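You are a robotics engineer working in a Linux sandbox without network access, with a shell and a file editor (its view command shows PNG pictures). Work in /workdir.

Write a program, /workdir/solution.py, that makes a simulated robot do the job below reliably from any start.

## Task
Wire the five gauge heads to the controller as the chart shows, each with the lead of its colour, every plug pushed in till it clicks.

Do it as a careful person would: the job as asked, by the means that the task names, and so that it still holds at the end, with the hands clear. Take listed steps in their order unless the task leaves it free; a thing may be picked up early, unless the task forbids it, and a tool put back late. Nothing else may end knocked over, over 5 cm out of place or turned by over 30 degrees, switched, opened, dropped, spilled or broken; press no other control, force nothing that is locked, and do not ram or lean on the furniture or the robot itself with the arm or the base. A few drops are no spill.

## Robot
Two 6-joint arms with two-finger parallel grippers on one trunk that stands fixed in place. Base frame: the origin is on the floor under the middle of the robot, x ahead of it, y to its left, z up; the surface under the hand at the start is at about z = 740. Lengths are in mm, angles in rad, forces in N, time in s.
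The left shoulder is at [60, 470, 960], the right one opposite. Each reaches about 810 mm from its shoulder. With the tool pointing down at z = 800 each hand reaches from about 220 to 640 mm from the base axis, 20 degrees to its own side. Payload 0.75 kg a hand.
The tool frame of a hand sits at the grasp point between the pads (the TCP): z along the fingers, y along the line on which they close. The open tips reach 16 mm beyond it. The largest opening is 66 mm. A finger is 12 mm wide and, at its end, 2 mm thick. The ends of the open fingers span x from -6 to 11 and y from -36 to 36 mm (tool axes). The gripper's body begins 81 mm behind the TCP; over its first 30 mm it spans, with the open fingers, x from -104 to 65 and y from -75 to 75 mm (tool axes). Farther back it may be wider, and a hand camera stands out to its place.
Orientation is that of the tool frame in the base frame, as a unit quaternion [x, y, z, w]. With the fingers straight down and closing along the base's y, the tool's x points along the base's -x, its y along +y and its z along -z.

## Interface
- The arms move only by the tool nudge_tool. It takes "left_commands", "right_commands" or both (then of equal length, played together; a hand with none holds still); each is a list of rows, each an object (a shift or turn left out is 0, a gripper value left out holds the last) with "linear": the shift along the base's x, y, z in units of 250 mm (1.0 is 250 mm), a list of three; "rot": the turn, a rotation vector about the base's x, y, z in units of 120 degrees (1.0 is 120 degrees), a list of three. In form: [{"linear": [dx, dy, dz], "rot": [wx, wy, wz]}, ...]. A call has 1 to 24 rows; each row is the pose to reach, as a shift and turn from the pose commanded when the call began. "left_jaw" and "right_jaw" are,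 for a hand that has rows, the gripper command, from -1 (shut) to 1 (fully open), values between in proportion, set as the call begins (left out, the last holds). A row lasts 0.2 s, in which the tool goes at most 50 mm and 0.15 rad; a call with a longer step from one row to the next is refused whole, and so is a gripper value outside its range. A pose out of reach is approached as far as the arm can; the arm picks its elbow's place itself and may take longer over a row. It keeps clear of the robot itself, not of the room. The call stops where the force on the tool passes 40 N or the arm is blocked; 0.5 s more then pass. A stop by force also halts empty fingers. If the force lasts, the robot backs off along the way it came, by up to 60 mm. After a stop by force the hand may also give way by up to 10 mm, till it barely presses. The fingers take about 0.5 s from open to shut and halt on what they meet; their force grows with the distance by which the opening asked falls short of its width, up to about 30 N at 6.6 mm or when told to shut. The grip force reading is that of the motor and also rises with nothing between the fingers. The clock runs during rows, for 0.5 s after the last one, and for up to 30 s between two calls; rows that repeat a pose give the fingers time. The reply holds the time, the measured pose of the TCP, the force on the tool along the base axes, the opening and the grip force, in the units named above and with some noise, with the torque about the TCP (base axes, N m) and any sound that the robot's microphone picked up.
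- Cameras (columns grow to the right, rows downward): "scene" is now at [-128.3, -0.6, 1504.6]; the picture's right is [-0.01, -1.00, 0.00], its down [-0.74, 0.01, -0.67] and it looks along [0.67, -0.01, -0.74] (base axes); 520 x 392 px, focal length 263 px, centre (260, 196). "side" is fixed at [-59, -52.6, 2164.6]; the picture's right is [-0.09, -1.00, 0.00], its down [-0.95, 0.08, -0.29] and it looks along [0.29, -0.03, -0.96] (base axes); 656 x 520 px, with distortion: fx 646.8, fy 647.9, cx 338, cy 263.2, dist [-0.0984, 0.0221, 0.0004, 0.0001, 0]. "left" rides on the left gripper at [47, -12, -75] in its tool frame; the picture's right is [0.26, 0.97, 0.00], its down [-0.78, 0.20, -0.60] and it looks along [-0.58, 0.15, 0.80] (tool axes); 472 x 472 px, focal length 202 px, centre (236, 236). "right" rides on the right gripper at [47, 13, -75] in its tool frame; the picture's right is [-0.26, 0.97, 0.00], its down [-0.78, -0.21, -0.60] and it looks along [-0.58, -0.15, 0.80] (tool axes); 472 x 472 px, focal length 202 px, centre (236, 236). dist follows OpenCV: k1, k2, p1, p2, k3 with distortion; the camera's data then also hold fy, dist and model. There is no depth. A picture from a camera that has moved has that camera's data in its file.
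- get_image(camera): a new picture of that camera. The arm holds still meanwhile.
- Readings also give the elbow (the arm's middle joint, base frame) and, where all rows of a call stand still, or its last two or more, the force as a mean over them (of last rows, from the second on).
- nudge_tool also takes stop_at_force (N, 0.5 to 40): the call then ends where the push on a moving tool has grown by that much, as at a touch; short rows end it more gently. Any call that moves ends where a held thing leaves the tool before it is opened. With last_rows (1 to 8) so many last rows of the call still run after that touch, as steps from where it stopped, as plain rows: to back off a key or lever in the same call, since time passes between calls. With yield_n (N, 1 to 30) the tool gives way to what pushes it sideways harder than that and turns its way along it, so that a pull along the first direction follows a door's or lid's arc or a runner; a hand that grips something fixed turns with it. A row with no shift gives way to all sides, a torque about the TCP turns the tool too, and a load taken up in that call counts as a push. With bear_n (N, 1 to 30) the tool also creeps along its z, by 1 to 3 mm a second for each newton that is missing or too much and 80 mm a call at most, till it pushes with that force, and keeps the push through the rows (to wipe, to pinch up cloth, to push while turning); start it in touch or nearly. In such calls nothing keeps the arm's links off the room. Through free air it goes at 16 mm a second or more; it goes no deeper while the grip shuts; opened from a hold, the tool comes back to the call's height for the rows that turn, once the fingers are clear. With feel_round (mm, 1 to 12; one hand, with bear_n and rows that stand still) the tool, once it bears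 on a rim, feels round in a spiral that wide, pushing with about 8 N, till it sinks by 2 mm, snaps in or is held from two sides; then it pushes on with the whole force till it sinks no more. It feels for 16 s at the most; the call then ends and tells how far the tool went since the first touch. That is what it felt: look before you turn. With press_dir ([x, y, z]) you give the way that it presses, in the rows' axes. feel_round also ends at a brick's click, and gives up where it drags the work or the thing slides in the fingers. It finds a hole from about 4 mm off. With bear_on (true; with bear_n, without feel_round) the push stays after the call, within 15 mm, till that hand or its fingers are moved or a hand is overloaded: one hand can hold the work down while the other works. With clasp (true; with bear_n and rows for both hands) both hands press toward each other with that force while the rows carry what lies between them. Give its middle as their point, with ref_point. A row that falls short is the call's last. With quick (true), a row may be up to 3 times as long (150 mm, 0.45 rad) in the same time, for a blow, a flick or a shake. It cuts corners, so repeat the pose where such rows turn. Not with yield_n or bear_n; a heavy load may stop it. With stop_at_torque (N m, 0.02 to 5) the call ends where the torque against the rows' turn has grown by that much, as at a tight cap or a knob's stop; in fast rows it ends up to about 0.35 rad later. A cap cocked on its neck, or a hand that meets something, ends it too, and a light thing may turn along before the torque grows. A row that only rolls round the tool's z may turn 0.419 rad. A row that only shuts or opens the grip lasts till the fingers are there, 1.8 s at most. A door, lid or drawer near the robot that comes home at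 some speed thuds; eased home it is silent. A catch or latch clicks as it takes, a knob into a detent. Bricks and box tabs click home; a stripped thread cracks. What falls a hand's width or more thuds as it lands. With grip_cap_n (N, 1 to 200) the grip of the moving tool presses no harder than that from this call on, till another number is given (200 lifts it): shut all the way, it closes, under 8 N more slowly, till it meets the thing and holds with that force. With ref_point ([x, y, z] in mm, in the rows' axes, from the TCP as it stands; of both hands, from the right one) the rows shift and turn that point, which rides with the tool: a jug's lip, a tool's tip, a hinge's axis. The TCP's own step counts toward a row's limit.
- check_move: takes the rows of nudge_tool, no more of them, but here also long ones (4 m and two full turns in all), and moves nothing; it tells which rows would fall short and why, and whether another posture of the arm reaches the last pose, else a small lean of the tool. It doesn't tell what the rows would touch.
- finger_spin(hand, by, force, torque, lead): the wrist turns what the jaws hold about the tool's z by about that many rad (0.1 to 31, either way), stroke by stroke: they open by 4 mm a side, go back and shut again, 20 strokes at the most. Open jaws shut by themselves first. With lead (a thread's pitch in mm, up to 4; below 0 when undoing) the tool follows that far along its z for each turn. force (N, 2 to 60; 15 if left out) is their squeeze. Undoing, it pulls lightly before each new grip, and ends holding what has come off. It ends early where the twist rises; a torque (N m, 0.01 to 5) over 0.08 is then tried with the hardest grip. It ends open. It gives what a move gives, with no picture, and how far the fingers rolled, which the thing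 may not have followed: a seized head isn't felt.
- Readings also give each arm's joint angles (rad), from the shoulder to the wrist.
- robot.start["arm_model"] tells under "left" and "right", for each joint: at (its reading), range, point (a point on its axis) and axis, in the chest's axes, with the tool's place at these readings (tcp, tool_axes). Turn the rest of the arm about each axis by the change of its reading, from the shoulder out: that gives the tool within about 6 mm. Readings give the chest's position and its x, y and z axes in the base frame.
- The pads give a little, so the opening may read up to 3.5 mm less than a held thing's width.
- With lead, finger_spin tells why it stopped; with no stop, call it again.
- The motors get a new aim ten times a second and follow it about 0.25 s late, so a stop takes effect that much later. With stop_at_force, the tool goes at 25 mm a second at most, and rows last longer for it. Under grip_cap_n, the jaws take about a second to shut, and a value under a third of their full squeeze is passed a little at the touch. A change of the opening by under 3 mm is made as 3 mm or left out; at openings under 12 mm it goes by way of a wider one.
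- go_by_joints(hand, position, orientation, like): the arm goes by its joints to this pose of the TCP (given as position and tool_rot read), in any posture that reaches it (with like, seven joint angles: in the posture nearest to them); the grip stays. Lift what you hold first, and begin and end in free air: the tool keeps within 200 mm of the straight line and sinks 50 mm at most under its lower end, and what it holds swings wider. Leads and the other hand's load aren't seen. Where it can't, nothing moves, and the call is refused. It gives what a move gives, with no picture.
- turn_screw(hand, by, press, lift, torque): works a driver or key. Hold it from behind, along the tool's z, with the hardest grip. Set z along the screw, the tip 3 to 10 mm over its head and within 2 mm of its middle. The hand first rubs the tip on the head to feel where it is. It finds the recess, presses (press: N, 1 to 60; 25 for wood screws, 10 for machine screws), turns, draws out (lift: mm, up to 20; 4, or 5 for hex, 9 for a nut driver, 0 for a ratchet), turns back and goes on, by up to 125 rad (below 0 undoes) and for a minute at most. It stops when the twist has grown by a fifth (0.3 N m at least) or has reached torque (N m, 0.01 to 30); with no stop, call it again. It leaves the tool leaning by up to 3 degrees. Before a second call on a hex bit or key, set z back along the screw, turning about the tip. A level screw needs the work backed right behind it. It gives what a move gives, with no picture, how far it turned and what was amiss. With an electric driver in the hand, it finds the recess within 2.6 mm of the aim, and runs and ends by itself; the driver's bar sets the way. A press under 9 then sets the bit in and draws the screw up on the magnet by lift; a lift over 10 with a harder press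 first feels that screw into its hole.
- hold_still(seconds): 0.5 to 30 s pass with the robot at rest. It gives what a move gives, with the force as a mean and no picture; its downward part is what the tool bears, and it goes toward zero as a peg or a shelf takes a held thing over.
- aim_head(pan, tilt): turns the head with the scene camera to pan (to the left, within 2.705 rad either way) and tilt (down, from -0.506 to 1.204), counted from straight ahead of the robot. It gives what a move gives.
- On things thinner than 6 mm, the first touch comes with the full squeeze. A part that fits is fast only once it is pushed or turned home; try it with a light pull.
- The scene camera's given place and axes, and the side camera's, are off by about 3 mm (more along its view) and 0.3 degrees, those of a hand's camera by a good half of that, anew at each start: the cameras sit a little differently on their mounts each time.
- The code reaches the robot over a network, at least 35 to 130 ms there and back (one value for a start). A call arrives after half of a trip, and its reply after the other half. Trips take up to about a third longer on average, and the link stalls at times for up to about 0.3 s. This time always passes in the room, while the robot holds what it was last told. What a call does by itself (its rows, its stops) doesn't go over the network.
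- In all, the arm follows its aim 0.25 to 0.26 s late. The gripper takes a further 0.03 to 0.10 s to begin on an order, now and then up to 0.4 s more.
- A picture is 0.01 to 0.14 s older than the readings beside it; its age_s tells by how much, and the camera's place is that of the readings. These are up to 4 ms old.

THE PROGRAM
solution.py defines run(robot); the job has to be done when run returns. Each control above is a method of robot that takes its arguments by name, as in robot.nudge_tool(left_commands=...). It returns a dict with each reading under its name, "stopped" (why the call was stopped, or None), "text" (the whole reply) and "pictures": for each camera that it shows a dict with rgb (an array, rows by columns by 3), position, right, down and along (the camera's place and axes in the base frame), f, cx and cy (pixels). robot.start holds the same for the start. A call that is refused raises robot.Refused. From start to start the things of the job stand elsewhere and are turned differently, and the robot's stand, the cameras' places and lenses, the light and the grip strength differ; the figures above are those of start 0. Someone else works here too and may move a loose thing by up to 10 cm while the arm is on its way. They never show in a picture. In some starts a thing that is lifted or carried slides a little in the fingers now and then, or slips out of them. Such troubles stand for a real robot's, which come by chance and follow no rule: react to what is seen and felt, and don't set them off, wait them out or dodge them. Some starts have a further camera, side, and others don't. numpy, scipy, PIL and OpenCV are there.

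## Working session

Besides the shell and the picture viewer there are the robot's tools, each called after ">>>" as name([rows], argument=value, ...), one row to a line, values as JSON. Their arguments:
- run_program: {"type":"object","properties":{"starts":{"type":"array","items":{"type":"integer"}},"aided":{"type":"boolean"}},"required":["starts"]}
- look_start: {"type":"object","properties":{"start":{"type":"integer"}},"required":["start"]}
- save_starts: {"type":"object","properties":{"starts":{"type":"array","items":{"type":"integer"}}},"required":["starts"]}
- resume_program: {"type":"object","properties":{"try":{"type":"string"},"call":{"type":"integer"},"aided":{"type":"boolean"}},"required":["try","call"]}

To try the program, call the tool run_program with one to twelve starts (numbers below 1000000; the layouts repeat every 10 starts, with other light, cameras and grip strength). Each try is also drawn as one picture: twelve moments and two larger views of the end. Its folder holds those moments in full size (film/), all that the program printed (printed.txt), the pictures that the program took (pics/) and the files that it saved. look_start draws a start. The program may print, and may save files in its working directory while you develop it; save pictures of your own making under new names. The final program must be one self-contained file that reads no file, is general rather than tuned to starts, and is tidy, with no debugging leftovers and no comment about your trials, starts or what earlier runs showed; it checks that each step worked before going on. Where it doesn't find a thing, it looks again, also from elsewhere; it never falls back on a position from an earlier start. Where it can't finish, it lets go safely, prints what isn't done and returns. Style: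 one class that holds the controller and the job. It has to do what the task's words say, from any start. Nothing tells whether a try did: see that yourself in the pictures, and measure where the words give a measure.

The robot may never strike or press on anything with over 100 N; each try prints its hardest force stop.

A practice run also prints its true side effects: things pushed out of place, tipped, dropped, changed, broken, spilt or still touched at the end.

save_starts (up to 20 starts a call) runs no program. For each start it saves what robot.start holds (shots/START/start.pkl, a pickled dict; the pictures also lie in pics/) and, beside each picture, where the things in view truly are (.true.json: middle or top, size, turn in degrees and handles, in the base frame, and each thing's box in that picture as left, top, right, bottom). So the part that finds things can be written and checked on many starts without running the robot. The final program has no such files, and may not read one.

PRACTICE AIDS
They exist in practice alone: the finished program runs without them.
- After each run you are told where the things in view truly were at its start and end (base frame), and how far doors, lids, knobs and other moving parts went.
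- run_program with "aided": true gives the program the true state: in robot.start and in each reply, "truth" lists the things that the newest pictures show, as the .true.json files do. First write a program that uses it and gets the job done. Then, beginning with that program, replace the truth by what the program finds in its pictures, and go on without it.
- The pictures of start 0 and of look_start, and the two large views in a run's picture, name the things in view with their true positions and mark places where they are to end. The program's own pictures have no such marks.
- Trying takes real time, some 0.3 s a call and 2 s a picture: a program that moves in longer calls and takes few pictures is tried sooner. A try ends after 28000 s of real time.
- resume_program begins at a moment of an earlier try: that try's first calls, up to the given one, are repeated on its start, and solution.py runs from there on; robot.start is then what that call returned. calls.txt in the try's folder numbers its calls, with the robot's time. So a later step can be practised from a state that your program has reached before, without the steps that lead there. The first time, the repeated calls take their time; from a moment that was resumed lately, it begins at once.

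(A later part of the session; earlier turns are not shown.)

```bash
cd /workdir && cat src/40_job.py; cat ed.py; cat dev.py
```

```text
    # ---------------------------------------------------------------- the moves

    def lookout(self, hand, place):
        x, y, z, yaw, tilt = place
        return tool_frame([x, SIDE[hand] * y, z], SIDE[hand] * yaw, tilt)

    def rise(self, hand, opening=None):
        """Bring a hand straight up, clear of the leads and the rig."""
        for _ in range(3):
            tool = self.tool(hand)
            if tool[2, 3] > 815 or self.go(hand, moved(tool, [0, 0, 845 - tool[2, 3]]), opening, 25):
                break

    def travel(self, hand, pose, opening=None, pace=40., alone=True):
        """Swing a hand to a raised pose, over whatever stands between, with the other hand out of its way."""
        other = HANDS[1 - HANDS.index(hand)]
        if alone and SIDE[other] * self.tool(other)[1, 3] < 385:
            self.park(other)
        arm, joints = self.arms[hand], self.posture(hand, pose, 0.1)
        if joints is None:
            return False
        ends = (self.tool(hand), pose)
        room = min(18, *(self.clearance(end, arm.width) for end in ends)) - 3
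        floor = min(840, *(end[2, 3] for end in ends)) - 8
        for hop in (0, 25, 50, 90):
            if all(self.clearance(between, arm.width) >= room and between[2, 3] >= floor
                   for between in self.swing(hand, arm.joints, joints, hop, 20, self.true_forward)):
                break
        return self.drive(hand, joints, opening, pace, hop=hop)

    def park(self, hand):
        self.rise(hand)
        return any(self.travel(hand, self.lookout(hand, LOOKOUTS[0]), 66, alone=False) for _ in range(2))

    def holds_body(self, hand):
        """Whether the fingers are shut on a plug's body, one way or another."""
        return 11.5 < self.arms[hand].width < 18.5

    def holds_on_edge(self, hand):
        """Whether the fingers are shut across the thin side of a plug's body."""
        return 11.5 < self.arms[hand].width < 13.9

    def fit_held(self, view, colour, held):
        """Where the plug sits in the hand, by that hand's picture if it shows there."""
        free = 1 - cv2.dilate(view.fingers[-SIDE[view.camera]], np.ones((5, 5)))
        shade, expected = self.shade(view.rgb, colour), view.tool @ held
        merit, best = 0.45, expected
        for along, pitch in ((0, 0), (-5, 0), (5, 0), (0, 12), (0, -12), (-10, 0), (10, 0), (-15, 0)):
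            fit = self.fit_plug(view, shade, expected, [8, 1.5, 4, .04, .15, .03], free,
                                expected @ frame([along, 0, 0], turn('y', pitch)))
            if fit is not None and fit.quality + 0.15 * fit.nose > merit:
                merit, best = fit.quality + 0.15 * fit.nose, fit.pose
            if merit > 0.95:
                break
        return inverse(view.tool) @ best

    @staticmethod
    def above(plug, grasp, up):
        return plug.pose @ moved(grasp.pose, up * grasp.away)

    def approach(self, plug, grasp):
        """Bring a hand just over a plug and look closely, or else from higher up; tell whether the plug is there."""
        hand, high = grasp.hand, self.above(plug, grasp, 90)
        if not (self.travel(hand, high, 44) and self.go(hand, self.above(plug, grasp, 42), pace=25)):
            return False
        return (self.examine(self.look(hand), plug)
                or self.go(hand, high, pace=25) and self.examine(self.look(hand), plug, range(0, 61, 12), 0.7))

    def pick(self, plug, grasp):
        """Take a plug off the table. Gives its pose in the tool's frame, or None with the hand empty."""
        hand, arm = grasp.hand, self.arms[grasp.hand]

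        def holding():
            return self.holds_body(hand) if grasp.on_body else 1.2 < arm.width < 11.5

        if (self.grasp_room(plug.pose, grasp) > 2.5
                and self.go(hand, self.above(plug, grasp, 17), grasp.opening, 12, within=2.5)
                and self.go(hand, self.above(plug, grasp, 0), pace=6, within=1.2)):
            held = inverse(self.tool(hand)) @ plug.pose
            held[1, 3] = 0
            self.grip(hand, 0)
            if holding():
                if self.go(hand, self.above(plug, grasp, 80), pace=20) and holding():
                    if not grasp.on_body:
                        return held
                    # The pads turn the body square to them.
                    held[:3, :3] = grasp.held[:3, :3] @ turn('y', plug.pitch)
                    return held if self.holds_on_edge(hand) else self.fit_held(self.look(hand), plug.colour, held)
                self.go(hand, self.above(plug, grasp, 3), pace=20)
            self.grip(hand, grasp.opening)
        self.go(hand, self.above(plug, grasp, 90), pace=25)
        return None

    def set_down(self, hand, pose, drop=0):
        """Bring a hand to this pose, or as near the table as it can come, or drop mm higher; tell whether it came."""
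        pose = moved(pose, [0, 0, drop + max(1, TABLE + 2.5 - self.hand_points(pose, 28)[:, 2].min())])
        if not (self.travel(hand, moved(pose, [0, 0, 65]), pace=25) and self.go(hand, moved(pose, [0, 0, 12]), pace=20)):
            return False
        self.go(hand, pose, pace=6, within=2)
        return True

    def lay_down(self, plug, grasp, held):
        """Put the held plug on the table, at the best place or else about where it lay, and let go.

        One that is held on edge is rolled over far enough to fall flat, back the way it came if the arm can.
        """
        hand = grasp.hand
        self.rise(hand)
        rolls = np.copysign(1, plug.roll - grasp.lean) * np.array([55, -55, 45, -45]) if self.holds_on_edge(hand) else ()
        for roll in (*rolls, 0):
            rolled = held @ frame(rotation=turn('x', roll))
            place = self.choose_place(plug, hand, self.arms[hand].joints, rolled)[1]
            if place is not None and self.set_down(hand, place @ inverse(rolled), 10 if roll else 0):
                break
        else:
            x, y = plug.pose[:2, 3]
            place = lying(np.clip(x, LEDGE[0] + 85, self.rig[0, 3] - 95), y, heading(plug.pose))
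            if not self.set_down(hand, place @ inverse(held)):
                self.set_down(hand, self.above(plug, grasp, 0))
        self.grip(hand, 30)
        self.laid[plug.colour].append(place)
        plug.pose = place

    # -------------------------------------------------------------- the sockets

    def tip_error(self, hand, held, socket):
        """Where the plug's nose is, in the socket's frame."""
        return apply(inverse(socket) @ self.tool(hand) @ held, [TIP, 0, 0])

    def joints_at(self, hand, held, socket, depth, offset=(0, 0)):
        """The readings at which the held plug's nose is so deep in a socket, and so far off its axis."""
        pose = socket @ frame([depth - TIP, *offset]) @ inverse(held)
        return self.solve_joints(hand, pose, self.arms[hand].joints, self.true_forward)[0]

    def run_in(self, hand, held, socket, offset):
        """Lead the nose steadily up to a socket, every joint on one side of its friction. Gives their lag, or None."""
        arm = self.arms[hand]
        way = (self.joints_at(hand, held, socket, 0) > self.joints_at(hand, held, socket, -20)).astype(int)
        if not self.drive(hand, self.joints_at(hand, held, socket, -21, offset), pace=4):
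            return None
        lag = np.where((arm.way > 0) == way, arm.aim - arm.joints, arm.lag[way, np.arange(6)])
        for depth in (-17, -13.5, -10.5, -8, -6, -4.8, -4, -3.4):
            if not self.aim_at(hand, self.joints_at(hand, held, socket, depth, offset) + lag):
                return None
            lag += 0.65 * (arm.aim - arm.joints - lag)
            if depth > -7 and np.abs(self.tip_error(hand, held, socket)[1:] - offset).max() < 0.6:
                break
        return lag

    def press(self, hand, held, socket, offset, lag):
        """Push the plug in with a force that grows as long as it is plainly entering; tell whether it clicked."""
        # A force along the socket's axis bends each joint by its share; commanding that keeps the hand on line.
        tool, rates, _ = self.true_forward(hand, self.arms[hand].joints)
        lever = apply(tool @ held, [TIP, 0, 0]) - tool[:3, 3]
        bend = (rates[:3].T + np.cross(rates[3:].T, lever)) @ socket[:3, 0] / STIFFNESS
        clicks, force, growth, depth = self.clicks, 0, 5, self.tip_error(hand, held, socket)[0]
        for step in range(30):
            clicked = self.clicks > clicks
            target = self.joints_at(hand, held, socket, min(depth, 9.5) + (4 if depth < -3 else 2.5), offset * (depth < 1))
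            unstopped = self.aim_at(hand, target + lag + (0.6 if clicked else 1) * force * bend)
            before, depth = depth, self.tip_error(hand, held, socket)[0]
            if clicked or not self.holds_body(hand) or not unstopped and (growth > 12 or depth < 3.5):
                break
            if not unstopped:
                force, growth = 10, growth + 5
            elif depth - before < 0.8 and step:
                force += growth
            if self.clicks == clicks and force > (10 if depth < 0.5 else 20 if depth < 3.5 else 45):
                break
        self.recover(hand)
        return self.clicks > clicks

    def leave_socket(self, hand):
        self.grip(hand, 27)
        self.go(hand, moved(self.tool(hand), [-14, 0, 42]), pace=12)

    def insert(self, hand, colour, held, name):
        """Take the held plug into a socket. Gives how it is held now, or None once it has left the hand."""
        socket = self.socket(name)

        def before(depth, up):
            return socket @ frame([depth - TIP, 0, up]) @ inverse(held)

        if not self.travel(hand, before(-55, 30), pace=25):
            return held
        for offset in np.array(OFFSETS):
            for depth, up in ((-38, 24), (-31, 4)):
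                if not (self.go(hand, before(depth, up), pace=12, within=3) and self.holds_body(hand)):
                    return held
                view = self.look(hand)
                rig = self.sight_rig(view)
                if rig is not None or up > 10:
                    socket = self.socket(name, rig)
                held = self.fit_held(view, colour, held)
                if not self.can_insert(hand, held, name):
                    return held
            lag = self.run_in(hand, held, socket, offset)
            if lag is not None and self.press(hand, held, socket, offset, lag):
                self.seated[name] = colour
            elif self.holds_body(hand):
                back = -(self.tip_error(hand, held, socket)[0] + 22) * socket[:3, 0]
                self.go(hand, moved(self.tool(hand), back), pace=5)
                if self.tip_error(hand, held, socket)[0] < -4:
                    continue
            self.leave_socket(hand)
            return None
        return held

    def inspect(self, colour, name):
        """How far the plug of this colour stands out of a socket, seen from above, or None if there is none in it."""
        hand = self.socket_hand(name)
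        seat = self.socket(name) @ frame([-BODY[0], 0, 0])
        for aside, back in ((12, -25), (35, -35), (-15, -15)):
            self.rise(hand)
            if not self.travel(hand, tool_frame(seat[:3, 3] + [back, SIDE[hand] * aside, 75], -15 * SIDE[hand], 12), 66):
                continue
            view = self.look(hand)
            like, fits = self.likeness(view.rgb, colour), []
            for out in (0, 5, 10):
                start = seat @ frame([-out, 0, 0])
                fit = self.fit_plug(view, like, start, [5, 1.5, 1, .02, .05, .03], view.free, reaches=(4, 3, 2))
                rear = project(view, apply(start, grid([-12, -18, -24], [-2, 0, 2], [2])))
                if fit is not None and sample(like, rear[None]).mean() > 0.5:
                    fits.append(fit)
            fit = max(fits, key=lambda fit: fit.quality, default=None)
            if fits and fit.quality > 0.4:
                return -apply(inverse(seat), fit.pose[:3, 3])[0]
        return None

    def press_again(self, name, out):
        """Take hold of a plug that stands out of its socket and push it on."""
        hand, socket = self.socket_hand(name), self.socket(name)
        held = inverse(self.grasp_of(self.best_tilt(name), along=1).pose)
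        pose = socket @ frame([-BODY[0] - out, 0, 0]) @ inverse(held)
        if self.travel(hand, moved(pose, [-14, 0, 42]), 27) and self.go(hand, pose, pace=8, within=1):
            held = inverse(self.tool(hand)) @ socket @ frame([-BODY[0] - out, 0, 0])
            self.grip(hand, 0)
            if self.holds_body(hand):
                self.press(hand, held, socket, np.zeros(2), self.arms[hand].aim - self.arms[hand].joints)
        self.leave_socket(hand)

    def check_socket(self, colour, name):
        """Look whether a socket has its plug, push that home if need be, and note the outcome."""
        out = self.inspect(colour, name)
        for _ in range(2):
            if out is not None and out > 3:
                self.seated.pop(name, None)
                self.press_again(name, out)
                out = self.inspect(colour, name)
        self.seated.pop(name, None)
        if out is not None and out <= 3:
            self.seated[name] = colour

    # ------------------------------------------------------------------ the job

    def learn_rig(self):
        """Find the rig with the head's camera, then learn both arms' errors from close pictures of it."""
        for hand in HANDS:
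            self.recover(hand)
            self.go(hand, tool_frame([330, 430 * SIDE[hand], 950], 0, 10))
        for pan, tilt in ((0, .84), (.2, .7), (-.2, .7), (0, 1)):
            self.call('aim_head', pan=pan, tilt=tilt)
            scene = self.look('scene')
            found = self.find_rig(scene)
            if found is not None and self.learn_arms(found):
                return scene
        return None

    def learn_arms(self, place):
        """Sight the rig from several sides with each hand; tell whether both have seen it well enough."""
        self.sightings, self.errors = [], np.zeros(len(self.errors))
        self.errors[:4] = self.errors_prior[:4] = *place[:2], TABLE + SOCKET_HEIGHT, place[2]
        self.calibrate()
        for hand in HANDS:
            far = SIDE[hand] * (self.rig[1, 3] + 20) + 220
            for x, y, z, yaw, tilt in [(-110, far / 2 + 15, 880, 0, 20), (-90, far, 860, 0, 22), (-60, far - 40, 830, -30, 35),
                                       (-60, 60, 830, 30, 35), (-50, 20, 825, 0, 40), (-80, max(far - 80, 90), 850, 60, 15)]:
                if (self.sightings or z > 840) and self.travel(hand, self.lookout(hand, (self.rig[0, 3] + x, y, z, yaw, tilt))):
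                    self.sight_rig(self.look(hand))
            self.park(hand)
        return all(sum(seen.hand == hand and seen.misfit < 6 for seen in self.sightings) > 2 for hand in HANDS)

    def wire(self, colour, lay_out=False):
        """Plug both ends of a lead in, as far as that can be done now; or only lay it out ready for that."""
        for _ in range(4 if lay_out else 14):
            empty = [name for name in self.chart[colour] if name not in self.seated]
            step = self.next_step(colour, empty) if empty else None
            if step is None or lay_out and step[1].direct:
                return
            plug, grasp = step
            roll, height, examined = plug.roll, plug.pose[2, 3], plug.examined
            there = self.approach(plug, grasp)
            if there and not examined and (abs(plug.roll - roll) > 14 or plug.pose[2, 3] > height + 8
                                           or self.grasp_room(plug.pose, grasp) < 3):
                self.go(grasp.hand, self.above(plug, grasp, 90), pace=25)
                continue
            held = self.pick(plug, grasp) if there else None
            if held is None:
                self.failed[colour].append(grasp.kind)
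            else:
                self.deliver(plug, grasp, held)
            for hand in HANDS:
                self.rise(hand)
            for other in self.loose:
                other.fresh = False

    def deliver(self, plug, grasp, held):
        """Put the held plug into its socket, or else lay it where it can be taken better."""
        hand, arm = grasp.hand, self.arms[grasp.hand]
        if (grasp.direct or plug.mate is None) and 14 < arm.width < 16 and self.can_insert(hand, held, plug.socket):
            held = self.insert(hand, plug.colour, held, plug.socket)
        elif grasp.direct:
            self.failed[plug.colour].append(grasp.kind)
        if held is None:
            self.forget([plug])
            self.failed[plug.colour].clear()
            self.laid[plug.colour].clear()
            if plug.socket not in self.seated:
                self.check_socket(plug.colour, plug.socket)
        elif arm.width > 1.2:
            self.lay_down(plug, grasp, held)
        if plug.mate is not None and held is None:
            plug.mate.pose = trailed(plug.mate.pose, self.socket(plug.socket), SPAN)
        elif plug.mate is not None:
            plug.mate.pose = trailed(plug.mate.pose, plug.pose, LENGTH)

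    def urgency(self, colour):
        """How near the rig a lead has a loose plug, which the loops of wired leads would cover."""
        return max((plug.pose[0, 3] - max(0, abs(plug.pose[1, 3] - self.rig[1, 3] - 35) - 310) for plug in self.loose
                    if plug.colour == colour and plug.score > SURE), default=0)

    def wire_all(self):
        """Lay the leads out and wire them, then check every socket and make good what is amiss."""
        for hand in HANDS:
            for place in LOOKOUTS[1:] + LOOKOUTS[:1]:
                self.look_over(hand, place)
        for colour in sorted(COLOURS, key=self.urgency):
            self.wire(colour, lay_out=True)
        colours = {name: colour for colour, names in self.chart.items() for name in names}
        for _ in range(3):
            waiting = list(COLOURS)
            while waiting:
                colour = max(waiting, key=self.urgency)
                waiting.remove(colour)
                self.wire(colour)
            for name in sorted(SOCKETS, key=SOCKETS.get):
                self.check_socket(colours[name], name)
            if len(self.seated) == len(SOCKETS):
                break

    def let_go(self, hand):
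        """Set down whatever a hand still holds, and take the hand clear."""
        if self.arms[hand].width < 18.5:
            tool = self.tool(hand)
            low = moved(tool, [0, 0, TABLE + 4 - self.hand_points(tool, 28)[:, 2].min()])
            if self.clearance(low, 28) > 20:
                self.go(hand, low, pace=15)
            self.grip(hand, 28)
        self.park(hand)

    def get_ready(self):
        """Find the rig and read the chart; tell whether both worked."""
        scene = self.learn_rig()
        if scene is None:
            print('The gauge heads and their controller were not found.')
            return False
        place = self.find_chart(scene)
        self.chart = self.read_chart(self.rig[:2, 3] + [220, 0] if place is None else place)
        if self.chart is None:
            print('The chart could not be read.')
        return self.chart is not None

    def run(self):
        """Do the job, taking it up again after a fault, and say how it stands."""
        for _ in range(3):
            try:
                if self.chart or self.get_ready():
                    self.wire_all()
                    break
            except Exception as error:
                print(f'The work was interrupted: {error!r}')
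            finally:
                for hand in HANDS if self.rig is not None else ():
                    self.let_go(hand)
        missing = [name for name in SOCKETS if name not in self.seated]
        print(f'Not done: no plug is home in {", ".join(missing)}.' if missing else 'All ten plugs are home.')


def run(robot):
    Wiring(robot).run()
def sub(path, old, new):
    path='src/'+path if not path.startswith(('src/','dev')) else path
    t=open(path).read(); assert t.count(old)==1,(path,old[:60],t.count(old)); open(path,'w').write(t.replace(old,new))
def cut(path, start, end, new):
    path='src/'+path if not path.startswith(('src/','dev')) else path
    t=open(path).read(); a=t.index(start); b=t.index(end,a) if end else len(t); open(path,'w').write(t[:a]+new+t[b:])
import pickle, time, traceback
np.set_printoptions(precision=2, suppress=True, linewidth=200)
def show(p):
    return f"{np.round(p[:3,3],1)} {np.round(Rotation.from_matrix(p[:3,:3]).as_euler('ZYX',degrees=True),1)}"
def hshow(held):
    g=inverse(held); return f"tip {np.round(apply(g,[0,0,16.5]),1)} tilt {np.degrees(np.arctan2(g[0,2],-g[2,2])):.1f} yaxis {g[:3,1].round(2)}"
class Dev(Wiring):
    def __init__(s, robot):
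        s.f=open('log.txt','w'); s.views=[]; s.calls=[]; s.n=0; s.truth=robot.start.get('truth'); s.t0=time.time(); s.watch=None; s.fits=[]
        super().__init__(robot)
    def say(s,*a):
        print(f"[{s.n} t{s.reply['clock']:.0f} r{time.time()-s.t0:.0f}]",*a,file=s.f); s.f.flush()
    def call(s,control,**k):
        ok=super().call(control,**k); s.n+=1
        if not ok:
            try: getattr(s.robot,control)(**k)
            except Exception as e: s.say('REFUSED',control,str(e)[:300])
            return ok
        s.calls.append((s.n,control,k,{a:b for a,b in s.reply.items() if a not in('pictures','truth','text')},{h:s.arms[h].joints.copy() for h in HANDS}))
        if s.reply['stopped']: s.say('STOP',s.reply['stopped'][:90],[s.tool(h)[:3,3].round() for h in HANDS])
        if 'reach' in s.reply['text']: s.say('REACH',[l for l in s.reply['text'].split('\n') if 'reach' in l])
        if s.reply.get('heard') and not(s.watch and s.reply['heard']=='snap'): s.say('HEARD',s.reply['heard'])
        if s.watch:
            h,held,sock=s.watch; e=s.tip_error(h,held,sock); s.trace.append('%.1f'%e[0]+('(%.1f,%.1f)'%tuple(e[1:]) if -5<e[0]<1.5 else '')+('!' if s.reply.get('heard') else '')+('S' if s.reply['stopped'] else ''))
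        return ok
    def look(s,cam):
        if cam in HANDS: s.wait()
        r=s.robot.get_image(camera=cam); s.n+=1; s.truth=r.get('truth')
        v=s.view_of(cam,r['pictures'][cam]); v.n=s.n; v.truth=s.truth; v.seated=dict(s.seated); v.rig=s.rig; v.errors=s.errors.copy(); v.width=s.arms[cam].width if cam in HANDS else 0; s.views.append(v); return v
    def fit_front(s,view,*a):
        view.front=super().fit_front(view,*a); return view.front
    def fit_plug(s,view,*a,**k):
        f=super().fit_plug(view,*a,**k)
        if f is not None: s.fits.append(f)
        return f
    def bestfit(s,view,pose):
        view.fit=min(s.fits,key=lambda f:np.linalg.norm(f.pose[:2,3]-pose[:2,3]),default=None); return view.fit
    def sight_rig(s,view,least=4):
        before=inverse(s.rig)@view.pose
        r=super().sight_rig(view,least)
        if r is None: s.say('rig NOT seen',view.camera)
        else:
            g=gap(before,view.front.pose); s.say('rig',view.camera,'n',view.front.count,'jump',g[:3],np.degrees(g[3:]),'misfit %.1f'%s.sightings[-1].misfit,'loc-glob',(r[:3,3]-s.rig[:3,3]))
        return r
    def learn_arms(s,p):
        r=super().learn_arms(p); e=s.errors; s.say('RIG',r,p,e[:4],'sag',np.degrees(e[4:8]))
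        for h in HANDS:
            a=e[s.arms[h].errors]; s.say(h,np.degrees(a[:6]),a[6:9],np.degrees(a[9:12]),a[12:])
        return r
    def chart_evidence(s,v,p):
        e=super().chart_evidence(v,p); s.say('chart view',v.camera,p,e.max(2)[1:].ravel()); return e
    def read_chart(s,p):
        r=super().read_chart(p); s.say('CHART',p,r); return r
    def tplugs(s,col):
        return [(frame(np.array(t['centre'],float),turn('z',t['yaw']+90))@frame([-2.6,0,0]),t) for t in s.truth or [] if t['name']==col+' gauge plug']
    def near(s,col,pos):
        tr=sorted(s.tplugs(col),key=lambda a:np.linalg.norm(a[0][:3,3]-pos))[:1]
        return [(p[:3,3].round(1),t['yaw']+90,t['tilt'],t['foot_top_z']) for p,t in tr]
    def map_table(s,view):
        view.kind='survey'; super().map_table(view)
        s.say('survey',view.camera,view.tool[:3,3].round(),' '.join(f"{p.colour[0]}({p.pose[0,3]:.0f},{p.pose[1,3]:.0f},{heading(p.pose):.0f}|{p.score:.2f})" for p in s.loose if p.fresh))
    def gtxt(s,g): return None if g is None else f"{g.hand} {'direct' if g.direct else 'move'} tilt {g.tilt} lean {g.lean} along {g.kind[0]} high {g.kind[1]} flip {g.flip} cost {g.cost:.1f}"
    def choose_grasp(s,p,*a):
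        g=super().choose_grasp(p,*a)
        if g: s.say('  option',p.socket,p.pose[:3,3].round(),'%.0f roll %.0f'%(heading(p.pose),p.roll),s.gtxt(g))
        return g
    def next_step(s,colour,sockets):
        r=super().next_step(colour,sockets); s.say('PLAN',colour,r and f"{r[0].socket} ({r[0].pose[0,3]:.0f},{r[0].pose[1,3]:.0f},{heading(r[0].pose):.0f} r{r[0].roll:.0f}) "+s.gtxt(r[1])); return r
    def examine(s,view,plug,*a):
        s.fits=[]; view.kind='close'; view.colour=plug.colour; view.expected=plug.pose.copy(); r=super().examine(view,plug,*a); f=s.bestfit(view,plug.pose)
        s.say('close',r,None if f is None else 'q%.2f '%f.quality+show(f.pose),'truth',s.near(plug.colour,plug.pose[:3,3])); return r
    def fit_held(s,view,colour,held):
        s.fits=[]; view.kind='held'; view.colour=colour; view.expected=view.tool@held; r=super().fit_held(view,colour,held); f=s.bestfit(view,view.tool@r)
        s.say('held',None if f is None else 'q%.2f '%f.quality+hshow(r),'w',s.arms[view.camera].width); return r
    def grip(s,h,opening):
        r=super().grip(h,opening); s.say('grip',h,opening,'->',r,'at',s.tool(h)[:3,3].round(1),'F',s.reply[h+'_wrist_force']); return r
    def choose_place(s,*a):
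        t=time.process_time(); r=super().choose_place(*a); s.say('  place',None if r[1] is None else show(r[1]),'cost %.1f %.1fs'%(r[0],time.process_time()-t)); return r
    def lay_down(s,plug,*a):
        super().lay_down(plug,*a); s.say('LAID',plug.colour,show(plug.pose)); s.look('scene')
    def run_in(s,h,held,sock,off):
        s.watch=(h,held,sock); s.trace=[]
        r=super().run_in(h,held,sock,off); s.watch=None
        if r is None: s.say('RUN-IN FAILED',' '.join(s.trace))
        s.trace=s.trace[-2:]; return r
    def press(s,h,held,sock,off,lag):
        s.watch=(h,held,sock); s.trace.append('|')
        r=super().press(h,held,sock,off,lag); s.watch=None
        s.say('CLICKED' if r else 'MISSED',off,' '.join(s.trace)); s.trace=[]; return r
    def inspect(s,colour,name):
        s.fits=[]; r=super().inspect(colour,name); v=s.views[-1]; v.kind='inspect'; v.colour=colour; v.name=name; f=v.fit=max(s.fits,key=lambda f:f.quality,default=None)
        s.say('INSPECT',colour,name,r and round(r,1),f and 'q%.2f'%f.quality,s.near(colour,s.socket(name)[:3,3])); return r
    def get_ready(s):
        try: return super().get_ready()
        except Exception: s.say(traceback.format_exc()); raise
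    def wire_all(s):
        try: super().wire_all()
        except Exception: s.say(traceback.format_exc()); raise
    def wire(s,*a,**k):
        n=s.n; super().wire(*a,**k)
        if s.n>n: s.say('SEATED',len(s.seated),*s.seated); s.look('scene'); s.save()
    def travel(s,h,pose,*a,**k):
        r=super().travel(h,pose,*a,**k)
        if not r: s.say('TRAVEL FAILED',h,show(pose),s.posture(h,pose,.1))
        return r
    def go(s,h,pose,*a,**k):
        r=super().go(h,pose,*a,**k)
        if not r: s.say('GO FAILED',h,show(pose))
        return r
    def save(s):
        V=[SimpleNamespace(**{k:x for k,x in vars(v).items() if k not in('free','fingers','rgb')}) for v in s.views]
        pickle.dump(dict(views=V,calls=s.calls,errors=s.errors,sightings=s.sightings,arms=s.arms,rig=s.rig),open('dump.pkl','wb'))
def run(robot):
    w=Dev(robot); w.trace=[]
    try: w.run()
    except Exception: w.say(traceback.format_exc()); print('ERR')
    w.say('END',w.seated); w.save()
```

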